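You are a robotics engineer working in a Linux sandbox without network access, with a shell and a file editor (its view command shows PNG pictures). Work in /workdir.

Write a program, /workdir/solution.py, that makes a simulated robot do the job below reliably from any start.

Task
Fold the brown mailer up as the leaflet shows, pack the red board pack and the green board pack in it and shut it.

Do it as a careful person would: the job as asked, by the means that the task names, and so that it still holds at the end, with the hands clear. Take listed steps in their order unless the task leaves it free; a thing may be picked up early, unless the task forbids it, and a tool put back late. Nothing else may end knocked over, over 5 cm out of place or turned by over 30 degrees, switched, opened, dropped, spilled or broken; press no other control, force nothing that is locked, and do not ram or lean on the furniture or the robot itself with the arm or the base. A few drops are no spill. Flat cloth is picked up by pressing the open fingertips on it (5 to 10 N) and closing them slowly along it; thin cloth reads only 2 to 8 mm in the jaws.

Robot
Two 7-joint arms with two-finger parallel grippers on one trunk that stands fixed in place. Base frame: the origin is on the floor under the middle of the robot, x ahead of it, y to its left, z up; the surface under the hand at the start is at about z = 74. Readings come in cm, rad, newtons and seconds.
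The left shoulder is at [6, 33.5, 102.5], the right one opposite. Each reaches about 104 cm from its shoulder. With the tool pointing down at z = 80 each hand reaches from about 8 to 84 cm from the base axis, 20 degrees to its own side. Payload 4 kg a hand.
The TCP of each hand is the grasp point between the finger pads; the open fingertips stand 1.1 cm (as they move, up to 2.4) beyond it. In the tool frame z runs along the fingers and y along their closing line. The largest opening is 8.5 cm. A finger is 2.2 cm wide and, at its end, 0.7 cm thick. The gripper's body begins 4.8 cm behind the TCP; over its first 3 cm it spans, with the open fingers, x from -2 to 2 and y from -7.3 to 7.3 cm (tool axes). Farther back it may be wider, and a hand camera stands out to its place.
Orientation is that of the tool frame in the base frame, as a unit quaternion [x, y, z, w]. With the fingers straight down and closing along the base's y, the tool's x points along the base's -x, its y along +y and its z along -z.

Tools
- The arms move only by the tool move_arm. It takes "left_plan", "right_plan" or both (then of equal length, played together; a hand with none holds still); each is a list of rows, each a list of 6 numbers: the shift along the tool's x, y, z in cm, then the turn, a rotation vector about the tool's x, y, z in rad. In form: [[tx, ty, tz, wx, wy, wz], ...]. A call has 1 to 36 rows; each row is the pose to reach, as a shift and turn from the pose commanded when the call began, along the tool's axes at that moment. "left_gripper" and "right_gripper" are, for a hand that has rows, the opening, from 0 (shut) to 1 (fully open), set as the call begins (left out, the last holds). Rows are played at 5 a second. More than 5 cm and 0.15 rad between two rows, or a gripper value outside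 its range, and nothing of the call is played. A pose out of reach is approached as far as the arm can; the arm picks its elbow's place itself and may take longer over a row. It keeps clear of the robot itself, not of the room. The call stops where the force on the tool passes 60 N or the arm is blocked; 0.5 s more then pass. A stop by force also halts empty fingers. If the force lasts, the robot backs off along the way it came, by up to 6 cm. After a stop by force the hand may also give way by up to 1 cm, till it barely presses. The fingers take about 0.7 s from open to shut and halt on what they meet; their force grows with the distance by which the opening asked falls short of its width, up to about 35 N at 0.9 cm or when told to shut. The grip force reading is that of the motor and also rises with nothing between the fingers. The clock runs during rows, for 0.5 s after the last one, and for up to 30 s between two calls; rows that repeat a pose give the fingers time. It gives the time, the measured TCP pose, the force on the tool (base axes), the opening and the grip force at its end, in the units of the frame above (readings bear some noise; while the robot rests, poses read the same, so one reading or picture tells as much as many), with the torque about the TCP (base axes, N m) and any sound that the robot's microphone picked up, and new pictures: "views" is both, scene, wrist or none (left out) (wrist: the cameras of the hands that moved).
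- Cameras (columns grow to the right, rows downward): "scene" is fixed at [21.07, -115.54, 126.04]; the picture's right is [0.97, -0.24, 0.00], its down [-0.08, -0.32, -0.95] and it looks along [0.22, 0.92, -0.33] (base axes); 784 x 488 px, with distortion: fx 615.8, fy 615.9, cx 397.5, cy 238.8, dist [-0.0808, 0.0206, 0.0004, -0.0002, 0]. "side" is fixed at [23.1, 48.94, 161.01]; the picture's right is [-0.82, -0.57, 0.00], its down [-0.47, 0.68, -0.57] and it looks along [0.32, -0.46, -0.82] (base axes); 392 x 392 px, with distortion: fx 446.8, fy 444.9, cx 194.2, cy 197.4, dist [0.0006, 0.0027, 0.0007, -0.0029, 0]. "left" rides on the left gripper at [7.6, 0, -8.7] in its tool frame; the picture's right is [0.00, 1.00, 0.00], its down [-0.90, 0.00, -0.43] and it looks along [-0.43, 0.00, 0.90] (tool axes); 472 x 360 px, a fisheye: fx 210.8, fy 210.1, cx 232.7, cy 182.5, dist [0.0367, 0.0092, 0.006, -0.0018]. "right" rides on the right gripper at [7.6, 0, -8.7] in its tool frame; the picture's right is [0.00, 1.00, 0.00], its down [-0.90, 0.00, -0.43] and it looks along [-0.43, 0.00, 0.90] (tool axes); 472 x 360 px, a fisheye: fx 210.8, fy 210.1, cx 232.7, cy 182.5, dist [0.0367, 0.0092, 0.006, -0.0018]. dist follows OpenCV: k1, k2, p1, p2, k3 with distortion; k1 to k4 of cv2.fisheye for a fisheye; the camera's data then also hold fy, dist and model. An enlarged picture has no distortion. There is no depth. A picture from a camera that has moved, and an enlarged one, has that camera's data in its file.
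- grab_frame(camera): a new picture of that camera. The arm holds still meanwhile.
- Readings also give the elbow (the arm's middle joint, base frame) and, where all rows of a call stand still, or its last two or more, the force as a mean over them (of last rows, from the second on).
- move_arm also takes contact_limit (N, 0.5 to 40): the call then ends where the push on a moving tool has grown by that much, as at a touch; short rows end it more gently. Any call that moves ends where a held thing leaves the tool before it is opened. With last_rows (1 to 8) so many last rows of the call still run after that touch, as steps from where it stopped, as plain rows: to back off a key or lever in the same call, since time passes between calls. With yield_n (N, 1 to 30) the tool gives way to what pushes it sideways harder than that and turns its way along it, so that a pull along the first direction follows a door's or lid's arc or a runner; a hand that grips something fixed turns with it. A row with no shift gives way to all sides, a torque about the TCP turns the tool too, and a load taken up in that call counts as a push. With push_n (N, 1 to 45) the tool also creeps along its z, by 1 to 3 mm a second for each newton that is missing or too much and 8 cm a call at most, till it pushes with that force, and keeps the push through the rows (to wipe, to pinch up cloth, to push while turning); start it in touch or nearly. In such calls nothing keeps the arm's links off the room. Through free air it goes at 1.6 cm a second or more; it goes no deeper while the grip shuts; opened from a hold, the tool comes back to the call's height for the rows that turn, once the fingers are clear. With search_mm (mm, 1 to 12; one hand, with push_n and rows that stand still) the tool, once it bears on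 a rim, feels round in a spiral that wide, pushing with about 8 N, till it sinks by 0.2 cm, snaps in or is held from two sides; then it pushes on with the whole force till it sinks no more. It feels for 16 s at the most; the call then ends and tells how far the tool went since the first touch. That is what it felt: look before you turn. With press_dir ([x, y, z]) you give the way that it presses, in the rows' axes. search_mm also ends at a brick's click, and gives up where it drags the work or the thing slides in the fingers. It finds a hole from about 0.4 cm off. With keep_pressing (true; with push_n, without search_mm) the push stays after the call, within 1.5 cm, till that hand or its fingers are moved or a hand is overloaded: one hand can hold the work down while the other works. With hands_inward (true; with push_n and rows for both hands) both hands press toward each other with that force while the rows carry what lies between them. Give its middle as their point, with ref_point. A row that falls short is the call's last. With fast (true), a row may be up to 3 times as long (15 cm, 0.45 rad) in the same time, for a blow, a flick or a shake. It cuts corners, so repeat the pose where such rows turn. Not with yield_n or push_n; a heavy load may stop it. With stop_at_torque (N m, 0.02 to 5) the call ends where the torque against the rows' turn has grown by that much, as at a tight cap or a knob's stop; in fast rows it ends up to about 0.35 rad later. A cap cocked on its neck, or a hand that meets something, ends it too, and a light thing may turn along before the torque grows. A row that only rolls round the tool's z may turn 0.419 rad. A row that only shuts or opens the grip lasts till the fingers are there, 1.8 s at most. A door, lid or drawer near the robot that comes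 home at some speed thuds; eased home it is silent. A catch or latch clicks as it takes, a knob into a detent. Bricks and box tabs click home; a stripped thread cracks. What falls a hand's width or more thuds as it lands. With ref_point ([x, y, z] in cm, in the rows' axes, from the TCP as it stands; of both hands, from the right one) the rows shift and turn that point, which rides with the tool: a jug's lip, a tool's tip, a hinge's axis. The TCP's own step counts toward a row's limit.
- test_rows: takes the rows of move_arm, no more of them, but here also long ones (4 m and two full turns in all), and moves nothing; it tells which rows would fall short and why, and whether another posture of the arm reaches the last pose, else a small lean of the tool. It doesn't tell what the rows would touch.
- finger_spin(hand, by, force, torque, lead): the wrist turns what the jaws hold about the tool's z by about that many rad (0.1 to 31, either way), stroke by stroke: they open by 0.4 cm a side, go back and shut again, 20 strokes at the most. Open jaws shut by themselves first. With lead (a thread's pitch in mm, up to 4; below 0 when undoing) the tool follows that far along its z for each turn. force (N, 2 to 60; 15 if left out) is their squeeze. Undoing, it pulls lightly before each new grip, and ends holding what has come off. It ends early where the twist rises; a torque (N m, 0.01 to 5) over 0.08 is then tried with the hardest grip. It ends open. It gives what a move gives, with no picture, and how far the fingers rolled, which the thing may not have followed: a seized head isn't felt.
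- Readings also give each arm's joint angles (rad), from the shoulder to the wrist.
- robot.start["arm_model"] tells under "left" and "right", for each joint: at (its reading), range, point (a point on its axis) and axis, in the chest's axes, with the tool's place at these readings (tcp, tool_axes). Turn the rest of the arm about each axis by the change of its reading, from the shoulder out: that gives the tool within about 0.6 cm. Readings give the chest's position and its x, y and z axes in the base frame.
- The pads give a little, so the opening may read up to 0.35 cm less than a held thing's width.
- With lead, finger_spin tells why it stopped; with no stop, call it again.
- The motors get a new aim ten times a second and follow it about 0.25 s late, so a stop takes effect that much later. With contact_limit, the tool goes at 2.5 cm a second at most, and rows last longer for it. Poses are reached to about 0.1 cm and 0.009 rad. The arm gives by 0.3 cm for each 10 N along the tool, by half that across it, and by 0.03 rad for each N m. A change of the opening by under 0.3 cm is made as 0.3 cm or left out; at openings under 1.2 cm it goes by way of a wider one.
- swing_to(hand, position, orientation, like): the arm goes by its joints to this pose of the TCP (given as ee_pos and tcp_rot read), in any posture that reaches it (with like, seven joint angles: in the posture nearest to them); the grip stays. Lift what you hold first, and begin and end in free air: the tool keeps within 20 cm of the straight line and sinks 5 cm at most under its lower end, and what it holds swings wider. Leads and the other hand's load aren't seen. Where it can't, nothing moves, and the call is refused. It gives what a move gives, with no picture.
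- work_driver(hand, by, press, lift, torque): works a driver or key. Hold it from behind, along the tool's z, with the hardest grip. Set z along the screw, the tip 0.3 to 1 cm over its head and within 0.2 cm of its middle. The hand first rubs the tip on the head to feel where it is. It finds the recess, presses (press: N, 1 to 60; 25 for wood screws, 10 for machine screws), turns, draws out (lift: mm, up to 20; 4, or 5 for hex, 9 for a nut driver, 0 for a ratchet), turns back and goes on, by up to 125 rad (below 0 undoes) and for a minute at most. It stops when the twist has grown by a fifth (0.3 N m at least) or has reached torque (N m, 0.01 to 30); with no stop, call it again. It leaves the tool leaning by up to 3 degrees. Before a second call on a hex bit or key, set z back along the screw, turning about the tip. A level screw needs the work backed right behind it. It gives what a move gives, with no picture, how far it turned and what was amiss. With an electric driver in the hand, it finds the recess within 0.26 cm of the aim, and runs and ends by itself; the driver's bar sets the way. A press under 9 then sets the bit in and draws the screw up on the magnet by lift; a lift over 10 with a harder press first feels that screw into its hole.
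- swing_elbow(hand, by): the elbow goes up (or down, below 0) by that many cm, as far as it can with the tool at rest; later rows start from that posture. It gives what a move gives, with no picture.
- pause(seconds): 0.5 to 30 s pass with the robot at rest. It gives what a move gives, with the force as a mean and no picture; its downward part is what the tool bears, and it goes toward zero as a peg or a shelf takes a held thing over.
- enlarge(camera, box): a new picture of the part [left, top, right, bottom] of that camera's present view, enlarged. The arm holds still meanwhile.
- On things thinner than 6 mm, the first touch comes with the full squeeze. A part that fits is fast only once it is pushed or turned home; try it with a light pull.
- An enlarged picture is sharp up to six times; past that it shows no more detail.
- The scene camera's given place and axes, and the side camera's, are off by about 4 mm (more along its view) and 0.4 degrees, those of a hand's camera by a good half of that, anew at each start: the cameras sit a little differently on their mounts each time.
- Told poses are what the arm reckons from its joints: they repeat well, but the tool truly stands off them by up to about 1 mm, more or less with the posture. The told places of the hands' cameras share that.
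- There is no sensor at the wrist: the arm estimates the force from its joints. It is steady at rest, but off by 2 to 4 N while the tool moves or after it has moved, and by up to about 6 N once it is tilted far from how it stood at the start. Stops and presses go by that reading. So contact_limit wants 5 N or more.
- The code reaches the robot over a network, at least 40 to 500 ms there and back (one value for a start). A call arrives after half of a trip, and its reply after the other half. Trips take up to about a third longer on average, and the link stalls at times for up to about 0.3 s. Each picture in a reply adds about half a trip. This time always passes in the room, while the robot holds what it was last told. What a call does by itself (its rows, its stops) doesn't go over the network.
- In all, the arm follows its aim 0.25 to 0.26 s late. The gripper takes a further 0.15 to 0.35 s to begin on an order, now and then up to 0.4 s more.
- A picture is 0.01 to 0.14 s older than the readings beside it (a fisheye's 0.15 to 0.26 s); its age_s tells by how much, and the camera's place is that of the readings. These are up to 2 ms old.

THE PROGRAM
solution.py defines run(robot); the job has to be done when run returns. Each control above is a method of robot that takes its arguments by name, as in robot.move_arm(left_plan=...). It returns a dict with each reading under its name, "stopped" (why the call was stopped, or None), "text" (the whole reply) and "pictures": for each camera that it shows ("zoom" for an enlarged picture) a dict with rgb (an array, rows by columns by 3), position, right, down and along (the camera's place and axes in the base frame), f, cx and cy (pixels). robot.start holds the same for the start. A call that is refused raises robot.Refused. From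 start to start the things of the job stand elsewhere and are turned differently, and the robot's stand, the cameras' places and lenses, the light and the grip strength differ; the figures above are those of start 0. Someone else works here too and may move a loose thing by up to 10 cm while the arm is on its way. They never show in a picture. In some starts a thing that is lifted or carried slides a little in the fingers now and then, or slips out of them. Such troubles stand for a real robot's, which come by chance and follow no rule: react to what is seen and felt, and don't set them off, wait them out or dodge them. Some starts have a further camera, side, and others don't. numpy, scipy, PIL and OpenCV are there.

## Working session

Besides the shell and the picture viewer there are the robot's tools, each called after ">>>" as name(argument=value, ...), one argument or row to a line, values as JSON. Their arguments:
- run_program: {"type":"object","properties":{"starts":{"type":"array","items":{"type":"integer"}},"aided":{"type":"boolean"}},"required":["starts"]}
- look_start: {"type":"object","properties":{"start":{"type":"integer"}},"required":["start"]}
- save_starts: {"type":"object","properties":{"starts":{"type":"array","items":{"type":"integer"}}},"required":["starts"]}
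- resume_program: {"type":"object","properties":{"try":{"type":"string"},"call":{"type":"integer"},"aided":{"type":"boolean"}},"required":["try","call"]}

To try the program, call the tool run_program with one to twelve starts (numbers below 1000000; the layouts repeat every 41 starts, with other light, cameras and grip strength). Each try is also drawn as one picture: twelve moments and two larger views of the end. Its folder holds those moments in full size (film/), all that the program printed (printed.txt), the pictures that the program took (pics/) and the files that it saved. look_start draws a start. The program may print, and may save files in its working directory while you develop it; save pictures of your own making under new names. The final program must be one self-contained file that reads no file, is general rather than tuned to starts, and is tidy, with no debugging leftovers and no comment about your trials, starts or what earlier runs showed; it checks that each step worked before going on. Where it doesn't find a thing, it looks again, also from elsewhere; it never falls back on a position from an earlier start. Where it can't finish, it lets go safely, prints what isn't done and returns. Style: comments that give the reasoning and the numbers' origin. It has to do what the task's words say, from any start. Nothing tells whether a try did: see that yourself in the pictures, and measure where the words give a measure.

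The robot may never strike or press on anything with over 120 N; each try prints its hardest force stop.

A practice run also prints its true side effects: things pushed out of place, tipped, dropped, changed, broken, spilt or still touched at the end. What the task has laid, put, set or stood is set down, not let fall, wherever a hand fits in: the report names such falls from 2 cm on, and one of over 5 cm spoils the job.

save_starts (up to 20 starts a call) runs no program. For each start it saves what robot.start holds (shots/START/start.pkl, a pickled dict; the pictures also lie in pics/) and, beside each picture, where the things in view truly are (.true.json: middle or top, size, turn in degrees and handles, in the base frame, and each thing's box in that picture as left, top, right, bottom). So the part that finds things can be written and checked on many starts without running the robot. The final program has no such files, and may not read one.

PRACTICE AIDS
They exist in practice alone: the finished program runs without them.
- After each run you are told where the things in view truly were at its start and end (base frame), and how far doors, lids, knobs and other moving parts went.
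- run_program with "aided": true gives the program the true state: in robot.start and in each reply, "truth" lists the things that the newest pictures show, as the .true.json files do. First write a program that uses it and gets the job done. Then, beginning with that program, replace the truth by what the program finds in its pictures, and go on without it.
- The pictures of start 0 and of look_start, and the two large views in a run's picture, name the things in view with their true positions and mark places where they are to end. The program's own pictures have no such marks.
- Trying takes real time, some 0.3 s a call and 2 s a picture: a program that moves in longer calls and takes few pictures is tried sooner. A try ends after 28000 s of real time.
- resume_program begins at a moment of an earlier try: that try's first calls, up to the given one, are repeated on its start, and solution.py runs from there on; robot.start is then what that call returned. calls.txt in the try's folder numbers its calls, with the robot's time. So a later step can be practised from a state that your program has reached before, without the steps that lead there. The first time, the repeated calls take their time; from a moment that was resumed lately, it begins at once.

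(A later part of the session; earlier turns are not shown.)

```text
truly, parts that move: brown mailer right lid wing turns from 90 (shut) to 0 (open) degrees: 0 at the start, 0 to 150.9 on the way, 87.3 at the end; brown mailer right back ear turns from 90 (shut) to 0 (open) degrees: 0 at the start, -22.8 to 154.1 on the way, 89.5 at the end; brown mailer lid turns from 90 (shut) to 0 (open) degrees: -0 at the start, -14.4 to 91.1 on the way, 91.1 at the end; brown mailer tuck flap turns from 90 (shut) to 0 (open) degrees: -0 at the start, -5.8 to 108 on the way, 88.4 at the end; brown mailer back wall turns from 90 (shut) to 0 (open) degrees: -0 at the start, -0.4 to 150.3 on the way, 90.3 at the end; brown mailer right outer wall turns from 90 (shut) to 0 (open) degrees: -0 at the start, -0.2 to 90.5 on the way, 89.5 at the end; brown mailer right wall top turns from 90 (shut) to 0 (open) degrees: -0 at the start, -2.6 to 132 on the way, 91.3 at the end; brown mailer right inner wall turns from 90 (shut) to 0 (open) degrees: -0 at the start, -27.9 to 104.6 on the way, 89 at the end
The mailer is folded, holds both packs and is shut.

start 8207: the program ran to its end; ended at 795 s after 377 calls; force stops 0; side effects: none; picture: runs/079_start8207/film.png
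truly, at the start (base frame, cm): brown mailer middle [57.5, 12.3, 74.1], turned -146.0 degrees; red board pack middle [69.8, 32.1, 75.0], turned -114.0 degrees; brown mailer inside top [57.8, 11.9, 74.2], turned -146.0 degrees; green board pack middle [46.4, -14.9, 75.0], turned 30.0 degrees; brown mailer left front ear middle [62.3, 24.9, 74.1], turned to -0.0 degrees (shut 90.0, open 0.0); brown mailer front wall middle [53.1, 18.8, 74.1], turned to 0.0 degrees (shut 90.0, open 0.0); brown mailer right back ear middle [52.8, -0.4, 74.1], turned to 0.0 degrees (shut 90.0, open 0.0); brown mailer right inner wall middle [44.0, 3.1, 74.1], turned to 0.0 degrees (shut 90.0, open 0.0); brown mailer right wall top middle [46.1, 4.6, 74.1], turned to 0.0 degrees (shut 90.0, open 0.0); brown mailer right lid wing middle [58.5, -6.5, 74.1], turned to 0.0 degrees (shut 90.0, open 0.0); brown mailer right outer wall middle [48.3, 6.0, 74.1], turned to -0.0 degrees (shut 90.0, open 0.0); brown mailer left outer wall middle [66.8, 18.5, 74.1], turned to -0.0 degrees (shut 90.0, open 0.0); brown mailer right front ear middle [44.1, 12.6, 74.1], turned to -0.0 degrees (shut 90.0, open 0.0); brown mailer left wall top middle [69.0, 20.0, 74.1], turned to 0.0 degrees (shut 90.0, open 0.0); brown mailer left inner wall middle [71.1, 21.4, 74.1], turned to 0.0 degrees (shut 90.0, open 0.0); brown mailer back wall middle [62.0, 5.7, 74.1], turned to -0.0 degrees (shut 90.0, open 0.0)
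truly, at the end (base frame, cm): brown mailer middle [50.7, -1.2, 74.1], turned 88.0 degrees; red board pack middle [51.0, 2.4, 75.2], turned -91.0 degrees; brown mailer inside top [50.3, -1.2, 74.2], turned 88.0 degrees; green board pack middle [50.9, -4.6, 75.2], turned 88.0 degrees; brown mailer left wall top middle [50.4, -9.9, 78.8], turned to 91.1 degrees (shut 90.0, open 0.0); brown mailer left outer wall middle [50.4, -10.1, 76.5], turned to 89.4 degrees (shut 90.0, open 0.0); brown mailer right wall top middle [50.9, 7.4, 78.8], turned to 90.7 degrees (shut 90.0, open 0.0); brown mailer left lid wing middle [50.6, -9.3, 76.9], turned to 87.8 degrees (shut 90.0, open 0.0); brown mailer left inner wall middle [50.4, -9.6, 76.5], turned to 88.8 degrees (shut 90.0, open 0.0); brown mailer left front ear middle [53.6, -9.9, 76.3], turned to 89.5 degrees (shut 90.0, open 0.0); brown mailer left back ear middle [47.3, -9.8, 76.2], turned to 89.5 degrees (shut 90.0, open 0.0); brown mailer right outer wall middle [50.9, 7.6, 76.5], turned to 89.5 degrees (shut 90.0, open 0.0); brown mailer right lid wing middle [51.0, 6.8, 76.9], turned to 87.4 degrees (shut 90.0, open 0.0); brown mailer right inner wall middle [50.9, 7.1, 76.5], turned to 89.5 degrees (shut 90.0, open 0.0); brown mailer right back ear middle [47.7, 7.4, 76.2], turned to 89.5 degrees (shut 90.0, open 0.0); brown mailer right front ear middle [54.1, 7.3, 76.3], turned to 89.5 degrees (shut 90.0, open 0.0)
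truly, parts that move: brown mailer left front ear turns from 90 (shut) to 0 (open) degrees: -0 at the start, -27.7 to 155.9 on the way, 89.5 at the end; brown mailer front wall turns from 90 (shut) to 0 (open) degrees: 0 at the start, 0 to 149.2 on the way, 89.4 at the end; brown mailer right back ear turns from 90 (shut) to 0 (open) degrees: 0 at the start, -23.3 to 153.4 on the way, 89.5 at the end; brown mailer right inner wall turns from 90 (shut) to 0 (open) degrees: 0 at the start, -28.1 to 106 on the way, 89.5 at the end; brown mailer right wall top turns from 90 (shut) to 0 (open) degrees: 0 at the start, 0 to 132.3 on the way, 90.7 at the end; brown mailer right lid wing turns from 90 (shut) to 0 (open) degrees: 0 at the start, -0.1 to 147.1 on the way, 87.4 at the end; brown mailer right outer wall turns from 90 (shut) to 0 (open) degrees: -0 at the start, -0.2 to 90.5 on the way, 89.5 at the end; brown mailer left outer wall turns from 90 (shut) to 0 (open) degrees: -0 at the start, -0.1 to 90.5 on the way, 89.4 at the end
The mailer is folded, holds both packs and is shut.
```

```bash
cd /workdir && cat > both <<'E'
#!/usr/bin/env python3
# both RUN : before the lid and at the end, for each try
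import sys,glob
from PIL import Image,ImageDraw
ds=sorted(glob.glob('/workdir/runs/%03d_*'%int(sys.argv[1]))); W=Image.new('RGB',(6*250,215*((len(ds)+2)//3)))
for i,d in enumerate(ds):
    for k,f in enumerate(sorted(glob.glob(d+'/pics/*_left.png'))[-2:]):
        p=Image.open(f).convert('RGB').crop((145,85,335,250)).resize((250,215),Image.LANCZOS)
        ImageDraw.Draw(p).text((4,4),d.split('start')[-1],fill='yellow'); W.paste(p,((i%3*2+k)*250,i//3*215))
W.save('/workdir/pics/both%s.png'%sys.argv[1])
E
chmod +x both; ./both 79; cat > steps <<'E'
#!/bin/bash
# steps RUN : calls per step from the front wall on (11 steps if none was repeated)
for d in /workdir/runs/$(printf %03d $1)_*; do echo "${d##*start}: $(/workdir/seq $d | awk 'NR>1{if($3~/P/)on=1; printf "%s%d ", (on&&!was?"| ":""), length($3); was=on; n+=on} END{print "=",n}')"; done
E
chmod +x steps; ./steps 79
```

```text
8201: 8 3 4 17 3 31 | 18 19 20 20 34 42 24 32 17 17 17 = 11
8202: 8 3 4 17 31 23 | 18 19 20 20 41 35 24 32 17 17 17 = 11
8203: 8 3 4 17 3 31 | 19 19 20 20 41 34 24 32 17 17 17 = 11
8204: 8 3 4 17 35 | 18 19 20 20 40 34 25 33 17 17 17 = 11
8206: 8 3 4 35 23 | 18 19 20 20 35 42 25 33 17 17 17 = 11
8207: 8 3 4 11 16 3 16 35 23 | 18 19 20 20 34 40 24 32 17 17 17 = 11
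8212: 8 3 4 17 3 32 24 | 18 19 20 20 40 34 24 32 17 17 17 = 11
8213: 8 3 4 19 3 16 3 32 25 23 | 18 19 20 20 42 34 24 33 18 17 17 = 11
8221: 8 3 4 17 3 16 3 32 23 | 18 19 20 20 34 42 24 32 17 17 17 = 11
8229: 8 3 4 17 3 32 23 | 18 19 20 20 34 41 25 32 17 17 17 = 11
8230: 8 3 4 17 3 35 | 18 19 20 20 41 34 24 32 17 17 17 = 11
8237: 8 3 4 17 3 34 23 | 18 19 20 20 34 41 24 33 19 17 17 = 11
```

View /workdir/pics/both79.png

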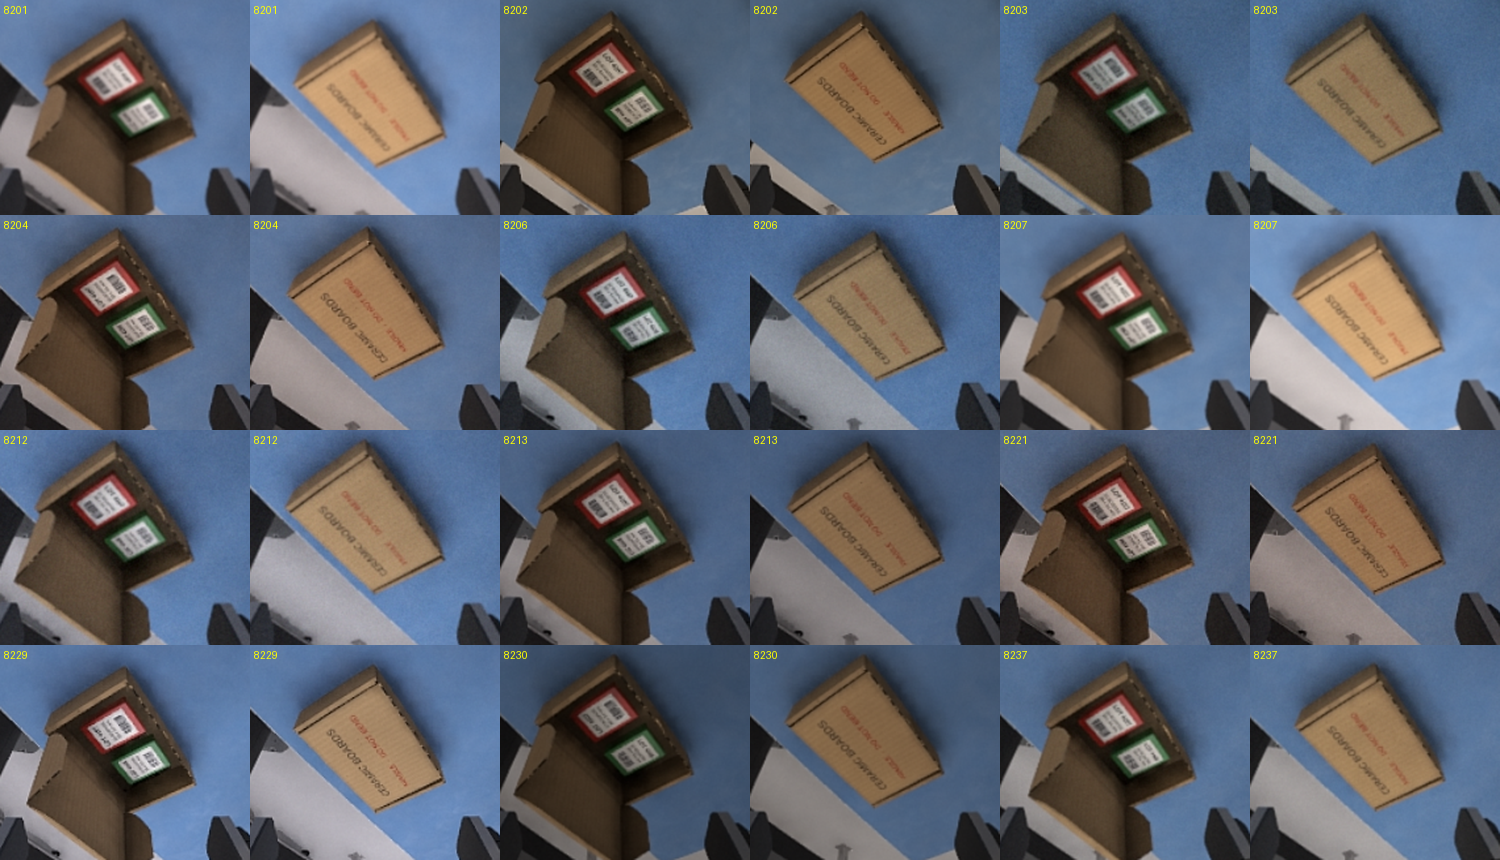

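>>> run_program(
  starts=[4112,29,8208,8214,8222,8224,8226,8228,8232,8234,8238,8240],
)

```text
start 4112: the program ran to its end; ended at 827 s after 370 calls; force stops 0; side effects: none; picture: runs/080_start4112/film.png
truly, at the start (base frame, cm): brown mailer middle [60.6, -3.6, 74.1], turned -80.0 degrees; red board pack middle [61.6, 29.8, 75.0], turned -24.0 degrees; brown mailer inside top [61.0, -3.5, 74.2], turned -80.0 degrees; green board pack middle [69.3, -29.8, 75.0], turned 99.0 degrees; brown mailer left inner wall middle [57.9, 12.5, 74.1], turned to 0.0 degrees (shut 90.0, open 0.0); brown mailer left wall top middle [58.4, 10.0, 74.1], turned to 0.0 degrees (shut 90.0, open 0.0); brown mailer left outer wall middle [58.8, 7.5, 74.1], turned to -0.0 degrees (shut 90.0, open 0.0); brown mailer left front ear middle [51.1, 6.0, 74.1], turned to -0.0 degrees (shut 90.0, open 0.0); brown mailer left back ear middle [66.5, 8.6, 74.1], turned to 0.0 degrees (shut 90.0, open 0.0); brown mailer right front ear middle [54.8, -15.7, 74.1], turned to -0.0 degrees (shut 90.0, open 0.0); brown mailer right wall top middle [62.9, -17.1, 74.1], turned to 0.0 degrees (shut 90.0, open 0.0); brown mailer right outer wall middle [62.5, -14.6, 74.1], turned to -0.0 degrees (shut 90.0, open 0.0); brown mailer right inner wall middle [63.3, -19.6, 74.1], turned to 0.0 degrees (shut 90.0, open 0.0); brown mailer front wall middle [52.8, -4.9, 74.1], turned to 0.0 degrees (shut 90.0, open 0.0); brown mailer left lid wing middle [74.9, 8.7, 74.1], turned to 0.0 degrees (shut 90.0, open 0.0); brown mailer back wall middle [68.5, -2.2, 74.1], turned to -0.0 degrees (shut 90.0, open 0.0)
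truly, at the end (base frame, cm): brown mailer middle [54.4, 1.4, 74.1], turned 91.0 degrees; red board pack middle [54.5, 5.1, 75.2], turned -89.0 degrees; brown mailer inside top [54.0, 1.4, 74.2], turned 91.0 degrees; green board pack middle [54.5, -1.8, 75.2], turned 91.0 degrees; brown mailer right wall top middle [54.3, 10.1, 78.8], turned to 89.7 degrees (shut 90.0, open 0.0); brown mailer right outer wall middle [54.3, 10.3, 76.5], turned to 89.5 degrees (shut 90.0, open 0.0); brown mailer right back ear middle [51.2, 10.0, 76.2], turned to 89.5 degrees (shut 90.0, open 0.0); brown mailer right lid wing middle [54.5, 9.5, 76.9], turned to 89.0 degrees (shut 90.0, open 0.0); brown mailer right inner wall middle [54.3, 9.8, 76.5], turned to 90.6 degrees (shut 90.0, open 0.0); brown mailer left wall top middle [54.6, -7.2, 78.8], turned to 90.7 degrees (shut 90.0, open 0.0); brown mailer right front ear middle [57.5, 10.1, 76.3], turned to 89.5 degrees (shut 90.0, open 0.0); brown mailer left back ear middle [51.4, -7.2, 76.2], turned to 89.5 degrees (shut 90.0, open 0.0); brown mailer left outer wall middle [54.6, -7.4, 76.5], turned to 89.4 degrees (shut 90.0, open 0.0); brown mailer left lid wing middle [54.7, -6.6, 76.9], turned to 87.9 degrees (shut 90.0, open 0.0); brown mailer left inner wall middle [54.6, -6.9, 76.5], turned to 89.2 degrees (shut 90.0, open 0.0); brown mailer left front ear middle [57.8, -7.1, 76.3], turned to 89.5 degrees (shut 90.0, open 0.0)
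truly, parts that move: brown mailer left inner wall turns from 90 (shut) to 0 (open) degrees: 0 at the start, -30.2 to 104 on the way, 89.2 at the end; brown mailer left wall top turns from 90 (shut) to 0 (open) degrees: 0 at the start, 0 to 134.7 on the way, 90.7 at the end; brown mailer left outer wall turns from 90 (shut) to 0 (open) degrees: -0 at the start, -0 to 90.5 on the way, 89.4 at the end; brown mailer left front ear turns from 90 (shut) to 0 (open) degrees: -0 at the start, -27.7 to 156.2 on the way, 89.5 at the end; brown mailer left back ear turns from 90 (shut) to 0 (open) degrees: 0 at the start, -17.4 to 154 on the way, 89.5 at the end; brown mailer right front ear turns from 90 (shut) to 0 (open) degrees: -0 at the start, -27.7 to 155.3 on the way, 89.5 at the end; brown mailer right wall top turns from 90 (shut) to 0 (open) degrees: 0 at the start, 0 to 133.9 on the way, 89.7 at the end; brown mailer right outer wall turns from 90 (shut) to 0 (open) degrees: -0 at the start, -0.2 to 90.5 on the way, 89.5 at the end
The mailer is folded, holds both packs and is shut.

start 29: the program ran to its end; ended at 777 s after 349 calls; force stops 0; side effects: none; picture: runs/080_start29/film.png
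truly, at the start (base frame, cm): brown mailer middle [57.8, -6.5, 74.1], turned -125.0 degrees; red board pack middle [63.8, 18.1, 75.0], turned 33.0 degrees; brown mailer inside top [58.1, -6.7, 74.2], turned -125.0 degrees; green board pack middle [55.0, -39.5, 75.0], turned 168.0 degrees; brown mailer left front ear middle [57.7, 7.0, 74.1], turned to -0.0 degrees (shut 90.0, open 0.0); brown mailer front wall middle [51.3, -2.0, 74.1], turned to 0.0 degrees (shut 90.0, open 0.0); brown mailer left wall top middle [65.7, 4.9, 74.1], turned to 0.0 degrees (shut 90.0, open 0.0); brown mailer left outer wall middle [64.2, 2.8, 74.1], turned to -0.0 degrees (shut 90.0, open 0.0); brown mailer left inner wall middle [67.1, 7.0, 74.1], turned to 0.0 degrees (shut 90.0, open 0.0); brown mailer right inner wall middle [48.5, -19.9, 74.1], turned to 0.0 degrees (shut 90.0, open 0.0); brown mailer right wall top middle [50.0, -17.8, 74.1], turned to 0.0 degrees (shut 90.0, open 0.0); brown mailer left back ear middle [70.5, -1.8, 74.1], turned to 0.0 degrees (shut 90.0, open 0.0); brown mailer right outer wall middle [51.5, -15.7, 74.1], turned to -0.0 degrees (shut 90.0, open 0.0); brown mailer right back ear middle [58.0, -19.9, 74.1], turned to 0.0 degrees (shut 90.0, open 0.0); brown mailer right front ear middle [45.1, -11.1, 74.1], turned to -0.0 degrees (shut 90.0, open 0.0); brown mailer back wall middle [64.4, -11.0, 74.1], turned to -0.0 degrees (shut 90.0, open 0.0)
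truly, at the end (base frame, cm): brown mailer middle [54.4, -1.1, 74.1], turned 88.0 degrees; red board pack middle [54.8, 2.7, 75.2], turned 88.0 degrees; brown mailer inside top [54.0, -1.1, 74.2], turned 88.0 degrees; green board pack middle [54.4, -4.5, 75.2], turned 88.0 degrees; brown mailer left wall top middle [54.2, -9.7, 78.8], turned to 91.5 degrees (shut 90.0, open 0.0); brown mailer left outer wall middle [54.2, -10.0, 76.5], turned to 89.4 degrees (shut 90.0, open 0.0); brown mailer right wall top middle [54.7, 7.5, 78.8], turned to 91.3 degrees (shut 90.0, open 0.0); brown mailer left back ear middle [51.1, -9.6, 76.2], turned to 89.5 degrees (shut 90.0, open 0.0); brown mailer left lid wing middle [54.4, -9.2, 76.9], turned to 88.7 degrees (shut 90.0, open 0.0); brown mailer left inner wall middle [54.2, -9.5, 76.5], turned to 87.8 degrees (shut 90.0, open 0.0); brown mailer left front ear middle [57.4, -9.8, 76.3], turned to 89.5 degrees (shut 90.0, open 0.0); brown mailer right back ear middle [51.6, 7.6, 76.2], turned to 89.5 degrees (shut 90.0, open 0.0); brown mailer right outer wall middle [54.7, 7.7, 76.5], turned to 89.5 degrees (shut 90.0, open 0.0); brown mailer right lid wing middle [54.8, 7.0, 76.9], turned to 87.3 degrees (shut 90.0, open 0.0); brown mailer right inner wall middle [54.7, 7.3, 76.5], turned to 89.1 degrees (shut 90.0, open 0.0); brown mailer right front ear middle [57.9, 7.4, 76.3], turned to 89.5 degrees (shut 90.0, open 0.0)
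truly, parts that move: brown mailer left front ear turns from 90 (shut) to 0 (open) degrees: -0 at the start, -27.7 to 152.1 on the way, 89.5 at the end; brown mailer front wall turns from 90 (shut) to 0 (open) degrees: 0 at the start, 0 to 149.7 on the way, 89.5 at the end; brown mailer left wall top turns from 90 (shut) to 0 (open) degrees: 0 at the start, 0 to 132.8 on the way, 91.5 at the end; brown mailer left outer wall turns from 90 (shut) to 0 (open) degrees: -0 at the start, -0.1 to 90.5 on the way, 89.4 at the end; brown mailer left inner wall turns from 90 (shut) to 0 (open) degrees: 0 at the start, -28.2 to 104.9 on the way, 87.8 at the end; brown mailer right inner wall turns from 90 (shut) to 0 (open) degrees: 0 at the start, -32.4 to 105.5 on the way, 89.1 at the end; brown mailer right wall top turns from 90 (shut) to 0 (open) degrees: 0 at the start, 0 to 137.4 on the way, 91.3 at the end; brown mailer left back ear turns from 90 (shut) to 0 (open) degrees: 0 at the start, -19.8 to 154.1 on the way, 89.5 at the end
The mailer is folded, holds both packs and is shut.

start 8208: the program ran to its end; ended at 790 s after 351 calls; force stops 0; side effects: none; picture: runs/080_start8208/film.png
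truly, at the start (base frame, cm): brown mailer middle [58.7, 16.3, 74.1], turned -160.0 degrees; red board pack middle [55.3, 45.5, 75.0], turned -176.0 degrees; brown mailer inside top [58.9, 15.9, 74.2], turned -160.0 degrees; green board pack middle [59.5, -19.6, 75.0], turned -82.0 degrees; brown mailer right inner wall middle [43.4, 10.7, 74.1], turned to 0.0 degrees (shut 90.0, open 0.0); brown mailer right back ear middle [51.0, 5.2, 74.1], turned to 0.0 degrees (shut 90.0, open 0.0); brown mailer right wall top middle [45.8, 11.6, 74.1], turned to 0.0 degrees (shut 90.0, open 0.0); brown mailer front wall middle [56.0, 23.7, 74.1], turned to 0.0 degrees (shut 90.0, open 0.0); brown mailer right lid wing middle [55.1, -2.1, 74.1], turned to 0.0 degrees (shut 90.0, open 0.0); brown mailer right outer wall middle [48.2, 12.5, 74.1], turned to -0.0 degrees (shut 90.0, open 0.0); brown mailer right front ear middle [45.7, 19.9, 74.1], turned to -0.0 degrees (shut 90.0, open 0.0); brown mailer left front ear middle [66.4, 27.4, 74.1], turned to -0.0 degrees (shut 90.0, open 0.0); brown mailer back wall middle [61.5, 8.8, 74.1], turned to -0.0 degrees (shut 90.0, open 0.0); brown mailer lid middle [64.1, 1.5, 74.1], turned to -0.0 degrees (shut 90.0, open 0.0); brown mailer tuck flap middle [66.7, -5.6, 74.1], turned to -0.0 degrees (shut 90.0, open 0.0); brown mailer left outer wall middle [69.3, 20.1, 74.1], turned to -0.0 degrees (shut 90.0, open 0.0)
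truly, at the end (base frame, cm): brown mailer middle [51.0, -1.0, 74.1], turned 89.0 degrees; red board pack middle [51.4, 2.8, 75.2], turned -91.0 degrees; brown mailer inside top [50.6, -1.0, 74.2], turned 89.0 degrees; green board pack middle [51.2, -4.3, 75.2], turned -91.0 degrees; brown mailer left wall top middle [50.8, -9.6, 78.8], turned to 90.3 degrees (shut 90.0, open 0.0); brown mailer right wall top middle [51.2, 7.7, 78.8], turned to 91.8 degrees (shut 90.0, open 0.0); brown mailer left outer wall middle [50.8, -9.8, 76.5], turned to 89.4 degrees (shut 90.0, open 0.0); brown mailer left lid wing middle [51.0, -9.0, 76.9], turned to 88.5 degrees (shut 90.0, open 0.0); brown mailer left inner wall middle [50.8, -9.3, 76.5], turned to 89.0 degrees (shut 90.0, open 0.0); brown mailer left back ear middle [47.7, -9.5, 76.2], turned to 89.5 degrees (shut 90.0, open 0.0); brown mailer left front ear middle [54.0, -9.6, 76.3], turned to 89.5 degrees (shut 90.0, open 0.0); brown mailer right outer wall middle [51.2, 7.9, 76.5], turned to 89.5 degrees (shut 90.0, open 0.0); brown mailer right lid wing middle [51.3, 7.1, 76.9], turned to 87.6 degrees (shut 90.0, open 0.0); brown mailer right inner wall middle [51.2, 7.4, 76.5], turned to 88.3 degrees (shut 90.0, open 0.0); brown mailer right back ear middle [48.0, 7.7, 76.2], turned to 89.5 degrees (shut 90.0, open 0.0); brown mailer right front ear middle [54.4, 7.6, 76.3], turned to 89.5 degrees (shut 90.0, open 0.0)
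truly, parts that move: brown mailer right inner wall turns from 90 (shut) to 0 (open) degrees: 0 at the start, -30.8 to 103.6 on the way, 88.3 at the end; brown mailer right back ear turns from 90 (shut) to 0 (open) degrees: 0 at the start, -21.2 to 153.3 on the way, 89.5 at the end; brown mailer right wall top turns from 90 (shut) to 0 (open) degrees: 0 at the start, 0 to 136.8 on the way, 91.8 at the end; brown mailer front wall turns from 90 (shut) to 0 (open) degrees: 0 at the start, 0 to 149.5 on the way, 89.5 at the end; brown mailer right lid wing turns from 90 (shut) to 0 (open) degrees: 0 at the start, -0.7 to 154.5 on the way, 87.6 at the end; brown mailer right outer wall turns from 90 (shut) to 0 (open) degrees: -0 at the start, -0.2 to 90.5 on the way, 89.5 at the end; brown mailer right front ear turns from 90 (shut) to 0 (open) degrees: -0 at the start, -27.7 to 157 on the way, 89.5 at the end; brown mailer left front ear turns from 90 (shut) to 0 (open) degrees: -0 at the start, -27.7 to 154.7 on the way, 89.5 at the end
The mailer is folded, holds both packs and is shut.

start 8214: the program ran to its end; ended at 684 s after 344 calls; force stops 0; side effects: none; picture: runs/080_start8214/film.png
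truly, at the start (base frame, cm): brown mailer middle [68.2, 10.7, 74.1], turned 47.0 degrees; red board pack middle [76.2, 30.7, 75.0], turned 70.0 degrees; brown mailer inside top [67.9, 10.9, 74.2], turned 47.0 degrees; green board pack middle [61.7, -17.2, 75.0], turned 125.0 degrees; brown mailer left inner wall middle [57.1, -1.2, 74.1], turned to 0.0 degrees (shut 90.0, open 0.0); brown mailer left wall top middle [58.8, 0.6, 74.1], turned to 0.0 degrees (shut 90.0, open 0.0); brown mailer left front ear middle [66.4, -2.7, 74.1], turned to -0.0 degrees (shut 90.0, open 0.0); brown mailer left outer wall middle [60.6, 2.5, 74.1], turned to -0.0 degrees (shut 90.0, open 0.0); brown mailer left back ear middle [55.0, 8.0, 74.1], turned to 0.0 degrees (shut 90.0, open 0.0); brown mailer left lid wing middle [49.9, 14.6, 74.1], turned to 0.0 degrees (shut 90.0, open 0.0); brown mailer front wall middle [74.0, 5.3, 74.1], turned to 0.0 degrees (shut 90.0, open 0.0); brown mailer back wall middle [62.4, 16.1, 74.1], turned to -0.0 degrees (shut 90.0, open 0.0); pin holder middle [59.5, 88.0, 74.8], turned -90.0 degrees; brown mailer lid middle [56.7, 21.5, 74.1], turned to -0.0 degrees (shut 90.0, open 0.0)
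truly, at the end (base frame, cm): brown mailer middle [50.9, 0.8, 74.1], turned 91.0 degrees; red board pack middle [51.1, 4.6, 75.2], turned 92.0 degrees; brown mailer inside top [50.5, 0.8, 74.2], turned 91.0 degrees; green board pack middle [51.5, -2.5, 75.2], turned 92.0 degrees; brown mailer right wall top middle [50.7, 9.4, 78.8], turned to 90.5 degrees (shut 90.0, open 0.0); brown mailer left wall top middle [51.1, -7.8, 78.8], turned to 91.3 degrees (shut 90.0, open 0.0); brown mailer right outer wall middle [50.7, 9.7, 76.5], turned to 89.5 degrees (shut 90.0, open 0.0); brown mailer right lid wing middle [50.9, 8.9, 76.9], turned to 87.3 degrees (shut 90.0, open 0.0); brown mailer right inner wall middle [50.7, 9.2, 76.5], turned to 89.9 degrees (shut 90.0, open 0.0); brown mailer right back ear middle [47.5, 9.3, 76.2], turned to 89.5 degrees (shut 90.0, open 0.0); brown mailer right front ear middle [53.9, 9.5, 76.3], turned to 89.5 degrees (shut 90.0, open 0.0); brown mailer left outer wall middle [51.1, -8.0, 76.5], turned to 89.4 degrees (shut 90.0, open 0.0); brown mailer left lid wing middle [51.3, -7.2, 76.9], turned to 87.8 degrees (shut 90.0, open 0.0); brown mailer left inner wall middle [51.1, -7.6, 76.5], turned to 88.6 degrees (shut 90.0, open 0.0); brown mailer left back ear middle [48.0, -7.9, 76.2], turned to 89.5 degrees (shut 90.0, open 0.0); brown mailer left front ear middle [54.3, -7.7, 76.3], turned to 89.5 degrees (shut 90.0, open 0.0)
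truly, parts that move: brown mailer left inner wall turns from 90 (shut) to 0 (open) degrees: 0 at the start, -28.5 to 103.9 on the way, 88.6 at the end; brown mailer left wall top turns from 90 (shut) to 0 (open) degrees: 0 at the start, 0 to 133.8 on the way, 91.3 at the end; brown mailer left front ear turns from 90 (shut) to 0 (open) degrees: -0 at the start, -27.7 to 155.3 on the way, 89.5 at the end; brown mailer left outer wall turns from 90 (shut) to 0 (open) degrees: -0 at the start, -0 to 90.5 on the way, 89.4 at the end; brown mailer left back ear turns from 90 (shut) to 0 (open) degrees: 0 at the start, -27.2 to 153 on the way, 89.5 at the end; brown mailer left lid wing turns from 90 (shut) to 0 (open) degrees: 0 at the start, -0.5 to 154.9 on the way, 87.8 at the end; brown mailer front wall turns from 90 (shut) to 0 (open) degrees: 0 at the start, 0 to 149 on the way, 89.3 at the end; brown mailer back wall turns from 90 (shut) to 0 (open) degrees: -0 at the start, -0 to 151.8 on the way, 90.4 at the end
The mailer is folded, holds both packs and is shut.

start 8222: the program ran to its end; ended at 692 s after 323 calls; force stops 0; side effects: none; picture: runs/080_start8222/film.png
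truly, at the start (base frame, cm): brown mailer middle [61.8, -0.7, 74.1], turned 62.0 degrees; red board pack middle [52.4, 40.3, 75.0], turned -139.0 degrees; brown mailer inside top [61.4, -0.5, 74.2], turned 62.0 degrees; green board pack middle [69.0, -17.8, 75.0], turned 144.0 degrees; brown mailer right lid wing middle [52.2, 15.4, 74.1], turned to 0.0 degrees (shut 90.0, open 0.0); brown mailer left back ear middle [49.7, -6.7, 74.1], turned to 0.0 degrees (shut 90.0, open 0.0); brown mailer left lid wing middle [43.0, -1.7, 74.1], turned to 0.0 degrees (shut 90.0, open 0.0); brown mailer left inner wall middle [54.1, -15.1, 74.1], turned to 0.0 degrees (shut 90.0, open 0.0); brown mailer left wall top middle [55.3, -12.9, 74.1], turned to 0.0 degrees (shut 90.0, open 0.0); brown mailer left outer wall middle [56.5, -10.6, 74.1], turned to -0.0 degrees (shut 90.0, open 0.0); brown mailer tuck flap middle [41.2, 10.3, 74.1], turned to -0.0 degrees (shut 90.0, open 0.0); brown mailer right back ear middle [60.0, 12.7, 74.1], turned to 0.0 degrees (shut 90.0, open 0.0); brown mailer lid middle [47.8, 6.7, 74.1], turned to -0.0 degrees (shut 90.0, open 0.0); brown mailer back wall middle [54.7, 3.1, 74.1], turned to -0.0 degrees (shut 90.0, open 0.0); brown mailer left front ear middle [63.5, -14.1, 74.1], turned to -0.0 degrees (shut 90.0, open 0.0); brown mailer right inner wall middle [69.4, 13.7, 74.1], turned to 0.0 degrees (shut 90.0, open 0.0)
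truly, at the end (base frame, cm): brown mailer middle [50.8, 0.7, 74.1], turned 93.0 degrees; red board pack middle [51.1, 4.3, 75.2], turned -86.0 degrees; brown mailer inside top [50.4, 0.7, 74.2], turned 93.0 degrees; green board pack middle [51.3, -2.6, 75.2], turned 93.0 degrees; brown mailer right wall top middle [50.3, 9.3, 78.8], turned to 91.4 degrees (shut 90.0, open 0.0); brown mailer left wall top middle [51.2, -7.9, 78.8], turned to 90.2 degrees (shut 90.0, open 0.0); brown mailer right outer wall middle [50.3, 9.5, 76.5], turned to 89.5 degrees (shut 90.0, open 0.0); brown mailer right lid wing middle [50.5, 8.8, 76.9], turned to 87.3 degrees (shut 90.0, open 0.0); brown mailer right inner wall middle [50.3, 9.1, 76.5], turned to 88.9 degrees (shut 90.0, open 0.0); brown mailer right front ear middle [53.5, 9.5, 76.3], turned to 89.5 degrees (shut 90.0, open 0.0); brown mailer right back ear middle [47.2, 9.2, 76.2], turned to 89.5 degrees (shut 90.0, open 0.0); brown mailer left outer wall middle [51.2, -8.1, 76.5], turned to 89.4 degrees (shut 90.0, open 0.0); brown mailer left lid wing middle [51.3, -7.3, 76.9], turned to 87.6 degrees (shut 90.0, open 0.0); brown mailer left back ear middle [48.1, -8.0, 76.2], turned to 89.5 degrees (shut 90.0, open 0.0); brown mailer left inner wall middle [51.2, -7.7, 76.5], turned to 89.9 degrees (shut 90.0, open 0.0); brown mailer left front ear middle [54.4, -7.7, 76.3], turned to 89.5 degrees (shut 90.0, open 0.0)
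truly, parts that move: brown mailer right lid wing turns from 90 (shut) to 0 (open) degrees: 0 at the start, -0.9 to 150.6 on the way, 87.3 at the end; brown mailer left back ear turns from 90 (shut) to 0 (open) degrees: 0 at the start, -21.6 to 151.1 on the way, 89.5 at the end; brown mailer left lid wing turns from 90 (shut) to 0 (open) degrees: 0 at the start, 0 to 151.1 on the way, 87.6 at the end; brown mailer left inner wall turns from 90 (shut) to 0 (open) degrees: 0 at the start, -25.8 to 106.1 on the way, 89.9 at the end; brown mailer left wall top turns from 90 (shut) to 0 (open) degrees: 0 at the start, 0 to 131.7 on the way, 90.2 at the end; brown mailer left outer wall turns from 90 (shut) to 0 (open) degrees: -0 at the start, -0.2 to 90.5 on the way, 89.4 at the end; brown mailer tuck flap turns from 90 (shut) to 0 (open) degrees: -0 at the start, -5.9 to 106.7 on the way, 88.3 at the end; brown mailer right back ear turns from 90 (shut) to 0 (open) degrees: 0 at the start, -21.6 to 156.5 on the way, 89.5 at the end
The mailer is folded, holds both packs and is shut.

start 8224: the program ran to its end; ended at 717 s after 349 calls; force stops 0; side effects: none; picture: runs/080_start8224/film.png
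truly, at the start (base frame, cm): brown mailer middle [50.2, 8.9, 74.1], turned -110.0 degrees; red board pack middle [50.5, 37.8, 75.0], turned -97.0 degrees; brown mailer inside top [50.6, 8.8, 74.2], turned -110.0 degrees; green board pack middle [58.4, -19.8, 75.0], turned 45.0 degrees; brown mailer right back ear middle [53.7, -4.1, 74.1], turned to 0.0 degrees (shut 90.0, open 0.0); brown mailer right inner wall middle [44.6, -6.4, 74.1], turned to 0.0 degrees (shut 90.0, open 0.0); brown mailer right wall top middle [45.5, -4.0, 74.1], turned to 0.0 degrees (shut 90.0, open 0.0); brown mailer right lid wing middle [61.9, -5.7, 74.1], turned to 0.0 degrees (shut 90.0, open 0.0); brown mailer right outer wall middle [46.4, -1.6, 74.1], turned to 0.0 degrees (shut 90.0, open 0.0); brown mailer right front ear middle [39.1, 1.3, 74.1], turned to -0.0 degrees (shut 90.0, open 0.0); brown mailer back wall middle [57.7, 6.2, 74.1], turned to -0.0 degrees (shut 90.0, open 0.0); brown mailer lid middle [65.0, 3.5, 74.1], turned to -0.0 degrees (shut 90.0, open 0.0); brown mailer left front ear middle [46.7, 22.0, 74.1], turned to -0.0 degrees (shut 90.0, open 0.0); brown mailer tuck flap middle [72.1, 0.9, 74.1], turned to -0.0 degrees (shut 90.0, open 0.0); brown mailer left wall top middle [54.9, 21.9, 74.1], turned to 0.0 degrees (shut 90.0, open 0.0); brown mailer left inner wall middle [55.8, 24.3, 74.1], turned to 0.0 degrees (shut 90.0, open 0.0)
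truly, at the end (base frame, cm): brown mailer middle [50.6, -1.0, 74.1], turned 88.0 degrees; red board pack middle [51.2, 2.7, 75.2], turned -92.0 degrees; brown mailer inside top [50.2, -1.0, 74.2], turned 88.0 degrees; green board pack middle [50.9, -4.2, 75.2], turned 89.0 degrees; brown mailer left wall top middle [50.3, -9.6, 78.8], turned to 90.6 degrees (shut 90.0, open 0.0); brown mailer right wall top middle [50.9, 7.6, 78.8], turned to 91.2 degrees (shut 90.0, open 0.0); brown mailer left outer wall middle [50.3, -9.8, 76.5], turned to 89.4 degrees (shut 90.0, open 0.0); brown mailer left lid wing middle [50.5, -9.1, 76.9], turned to 87.9 degrees (shut 90.0, open 0.0); brown mailer left inner wall middle [50.4, -9.4, 76.5], turned to 89.2 degrees (shut 90.0, open 0.0); brown mailer left front ear middle [53.6, -9.7, 76.3], turned to 89.5 degrees (shut 90.0, open 0.0); brown mailer left back ear middle [47.2, -9.5, 76.2], turned to 89.5 degrees (shut 90.0, open 0.0); brown mailer right outer wall middle [50.9, 7.8, 76.5], turned to 89.5 degrees (shut 90.0, open 0.0); brown mailer right lid wing middle [51.0, 7.1, 76.9], turned to 87.3 degrees (shut 90.0, open 0.0); brown mailer right inner wall middle [50.9, 7.4, 76.5], turned to 89.2 degrees (shut 90.0, open 0.0); brown mailer right back ear middle [47.7, 7.7, 76.2], turned to 89.5 degrees (shut 90.0, open 0.0); brown mailer right front ear middle [54.1, 7.5, 76.3], turned to 89.5 degrees (shut 90.0, open 0.0)
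truly, parts that move: brown mailer right back ear turns from 90 (shut) to 0 (open) degrees: 0 at the start, -23.7 to 153.5 on the way, 89.5 at the end; brown mailer right inner wall turns from 90 (shut) to 0 (open) degrees: 0 at the start, -29.9 to 104.4 on the way, 89.2 at the end; brown mailer right wall top turns from 90 (shut) to 0 (open) degrees: 0 at the start, 0 to 134.6 on the way, 91.2 at the end; brown mailer right lid wing turns from 90 (shut) to 0 (open) degrees: 0 at the start, 0 to 149.7 on the way, 87.3 at the end; brown mailer right outer wall turns from 90 (shut) to 0 (open) degrees: 0 at the start, 0 to 90.5 on the way, 89.5 at the end; brown mailer right front ear turns from 90 (shut) to 0 (open) degrees: -0 at the start, -27.7 to 155.2 on the way, 89.5 at the end; brown mailer back wall turns from 90 (shut) to 0 (open) degrees: -0 at the start, -0.1 to 150.6 on the way, 90.2 at the end; brown mailer lid turns from 90 (shut) to 0 (open) degrees: -0 at the start, -15.3 to 91 on the way, 91 at the end
The mailer is folded, holds both packs and is shut.

start 8226: the program ran to its end; ended at 1216 s after 583 calls; force stops 1, the hardest at 63 N; side effects: none; picture: runs/080_start8226/film.png
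truly, at the start (base frame, cm): brown mailer middle [47.7, 14.1, 74.1], turned 174.0 degrees; red board pack middle [62.3, 26.6, 75.0], turned -103.0 degrees; brown mailer inside top [47.6, 13.7, 74.2], turned 174.0 degrees; green board pack middle [55.0, -24.9, 75.0], turned 74.0 degrees; brown mailer tuck flap middle [45.1, -9.1, 74.1], turned to -0.0 degrees (shut 90.0, open 0.0); brown mailer left lid wing middle [55.6, -2.9, 74.1], turned to 0.0 degrees (shut 90.0, open 0.0); brown mailer lid middle [46.0, -1.6, 74.1], turned to -0.0 degrees (shut 90.0, open 0.0); brown mailer front wall middle [48.5, 22.0, 74.1], turned to 0.0 degrees (shut 90.0, open 0.0); brown mailer right front ear middle [37.6, 23.0, 74.1], turned to -0.0 degrees (shut 90.0, open 0.0); brown mailer left front ear middle [59.5, 20.7, 74.1], turned to -0.0 degrees (shut 90.0, open 0.0); brown mailer left back ear middle [57.8, 5.2, 74.1], turned to 0.0 degrees (shut 90.0, open 0.0); brown mailer back wall middle [46.8, 6.2, 74.1], turned to -0.0 degrees (shut 90.0, open 0.0); brown mailer right outer wall middle [36.5, 15.3, 74.1], turned to -0.0 degrees (shut 90.0, open 0.0); brown mailer right lid wing middle [36.3, -0.8, 74.1], turned to 0.0 degrees (shut 90.0, open 0.0); brown mailer left outer wall middle [58.8, 12.9, 74.1], turned to -0.0 degrees (shut 90.0, open 0.0); brown mailer right wall top middle [34.0, 15.6, 74.1], turned to 0.0 degrees (shut 90.0, open 0.0)
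truly, at the end (base frame, cm): brown mailer middle [51.2, 0.3, 74.1], turned 89.0 degrees; red board pack middle [51.5, 3.9, 75.2], turned -91.0 degrees; brown mailer inside top [50.8, 0.3, 74.2], turned 89.0 degrees; green board pack middle [51.3, -3.2, 75.2], turned 88.0 degrees; brown mailer right wall top middle [51.4, 8.9, 78.8], turned to 81.8 degrees (shut 90.0, open 0.0); brown mailer left wall top middle [51.0, -8.4, 78.8], turned to 95.9 degrees (shut 90.0, open 0.0); brown mailer right outer wall middle [51.4, 9.1, 76.5], turned to 89.4 degrees (shut 90.0, open 0.0); brown mailer right lid wing middle [51.6, 8.3, 76.9], turned to 88.7 degrees (shut 90.0, open 0.0); brown mailer right inner wall middle [51.4, 8.6, 76.6], turned to 97.3 degrees (shut 90.0, open 0.0); brown mailer right back ear middle [48.3, 8.9, 76.2], turned to 89.5 degrees (shut 90.0, open 0.0); brown mailer right front ear middle [58.2, 10.9, 76.2], turned to -24.2 degrees (shut 90.0, open 0.0); brown mailer left outer wall middle [51.0, -8.6, 76.5], turned to 89.5 degrees (shut 90.0, open 0.0); brown mailer left lid wing middle [51.3, -7.8, 76.9], turned to 88.1 degrees (shut 90.0, open 0.0); brown mailer left inner wall middle [51.1, -8.1, 76.4], turned to 84.1 degrees (shut 90.0, open 0.0); brown mailer left back ear middle [47.9, -8.3, 76.2], turned to 89.5 degrees (shut 90.0, open 0.0); brown mailer left front ear middle [54.4, -8.4, 76.4], turned to 89.5 degrees (shut 90.0, open 0.0)
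truly, parts that move: brown mailer tuck flap turns from 90 (shut) to 0 (open) degrees: -0 at the start, -5.8 to 110.9 on the way, 88.9 at the end; brown mailer left lid wing turns from 90 (shut) to 0 (open) degrees: 0 at the start, -1 to 154.8 on the way, 88.1 at the end; brown mailer lid turns from 90 (shut) to 0 (open) degrees: -0 at the start, -14.8 to 90.6 on the way, 90.6 at the end; brown mailer front wall turns from 90 (shut) to 0 (open) degrees: 0 at the start, 0 to 148.7 on the way, 86.3 at the end; brown mailer right front ear turns from 90 (shut) to 0 (open) degrees: -0 at the start, -30 to 0.2 on the way, -24.2 at the end; brown mailer left front ear turns from 90 (shut) to 0 (open) degrees: -0 at the start, -27.5 to 155.5 on the way, 89.5 at the end; brown mailer left back ear turns from 90 (shut) to 0 (open) degrees: 0 at the start, -24.1 to 153.7 on the way, 89.5 at the end; brown mailer back wall turns from 90 (shut) to 0 (open) degrees: -0 at the start, -0 to 150.7 on the way, 87.4 at the end
The mailer is folded, holds both packs and is shut.

start 8228: the program ran to its end; ended at 751 s after 344 calls; force stops 0; side effects: none; picture: runs/080_start8228/film.png
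truly, at the start (base frame, cm): brown mailer middle [59.3, -6.8, 74.1], turned 125.0 degrees; red board pack middle [76.5, 24.9, 75.0], turned 78.0 degrees; brown mailer inside top [58.9, -7.0, 74.2], turned 125.0 degrees; green board pack middle [72.4, -30.4, 75.0], turned 70.0 degrees; brown mailer left lid wing middle [51.6, -23.9, 74.1], turned to 0.0 degrees (shut 90.0, open 0.0); brown mailer lid middle [46.3, -15.7, 74.1], turned to -0.0 degrees (shut 90.0, open 0.0); brown mailer tuck flap middle [40.1, -20.0, 74.1], turned to -0.0 degrees (shut 90.0, open 0.0); brown mailer left back ear middle [59.1, -20.2, 74.1], turned to 0.0 degrees (shut 90.0, open 0.0); brown mailer back wall middle [52.7, -11.3, 74.1], turned to -0.0 degrees (shut 90.0, open 0.0); brown mailer right lid wing middle [40.5, -7.9, 74.1], turned to 0.0 degrees (shut 90.0, open 0.0); brown mailer left outer wall middle [65.7, -16.0, 74.1], turned to -0.0 degrees (shut 90.0, open 0.0); brown mailer left wall top middle [67.1, -18.1, 74.1], turned to 0.0 degrees (shut 90.0, open 0.0); brown mailer left inner wall middle [68.6, -20.2, 74.1], turned to 0.0 degrees (shut 90.0, open 0.0); brown mailer right back ear middle [46.6, -2.1, 74.1], turned to 0.0 degrees (shut 90.0, open 0.0); locating pin middle [64.5, 80.7, 76.6], turned 90.0 degrees; pin holder middle [64.5, 78.0, 74.8], turned -90.0 degrees
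truly, at the end (base frame, cm): brown mailer middle [54.4, -0.8, 74.1], turned 88.0 degrees; red board pack middle [55.0, 2.9, 75.2], turned 88.0 degrees; brown mailer inside top [54.0, -0.8, 74.2], turned 88.0 degrees; green board pack middle [54.5, -4.0, 75.2], turned 88.0 degrees; brown mailer left wall top middle [54.1, -9.4, 78.8], turned to 90.8 degrees (shut 90.0, open 0.0); brown mailer right wall top middle [54.6, 7.9, 78.8], turned to 91.2 degrees (shut 90.0, open 0.0); brown mailer left outer wall middle [54.1, -9.6, 76.5], turned to 89.4 degrees (shut 90.0, open 0.0); brown mailer left back ear middle [51.0, -9.3, 76.2], turned to 89.5 degrees (shut 90.0, open 0.0); brown mailer left lid wing middle [54.3, -8.8, 76.9], turned to 88.2 degrees (shut 90.0, open 0.0); brown mailer left inner wall middle [54.1, -9.1, 76.5], turned to 88.8 degrees (shut 90.0, open 0.0); brown mailer left front ear middle [57.3, -9.5, 76.3], turned to 89.5 degrees (shut 90.0, open 0.0); brown mailer right back ear middle [51.5, 7.9, 76.2], turned to 89.5 degrees (shut 90.0, open 0.0); brown mailer right outer wall middle [54.7, 8.1, 76.5], turned to 89.5 degrees (shut 90.0, open 0.0); brown mailer right lid wing middle [54.8, 7.3, 76.9], turned to 87.4 degrees (shut 90.0, open 0.0); brown mailer right inner wall middle [54.6, 7.6, 76.5], turned to 89.1 degrees (shut 90.0, open 0.0); brown mailer right front ear middle [57.8, 7.8, 76.3], turned to 89.5 degrees (shut 90.0, open 0.0)
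truly, parts that move: brown mailer left lid wing turns from 90 (shut) to 0 (open) degrees: 0 at the start, 0 to 151.1 on the way, 88.2 at the end; brown mailer lid turns from 90 (shut) to 0 (open) degrees: -0 at the start, -14.9 to 91.2 on the way, 91.2 at the end; brown mailer tuck flap turns from 90 (shut) to 0 (open) degrees: -0 at the start, -4.4 to 108.2 on the way, 88.2 at the end; brown mailer left back ear turns from 90 (shut) to 0 (open) degrees: 0 at the start, -20.5 to 154.4 on the way, 89.5 at the end; brown mailer back wall turns from 90 (shut) to 0 (open) degrees: -0 at the start, -0.9 to 149.4 on the way, 90.2 at the end; brown mailer right lid wing turns from 90 (shut) to 0 (open) degrees: 0 at the start, 0 to 150.2 on the way, 87.4 at the end; brown mailer left outer wall turns from 90 (shut) to 0 (open) degrees: -0 at the start, -0.1 to 90.5 on the way, 89.4 at the end; brown mailer left wall top turns from 90 (shut) to 0 (open) degrees: 0 at the start, 0 to 130.6 on the way, 90.8 at the end
The mailer is folded, holds both packs and is shut.

start 8232: the program ran to its end; ended at 734 s after 367 calls; force stops 0; side effects: none; picture: runs/080_start8232/film.png
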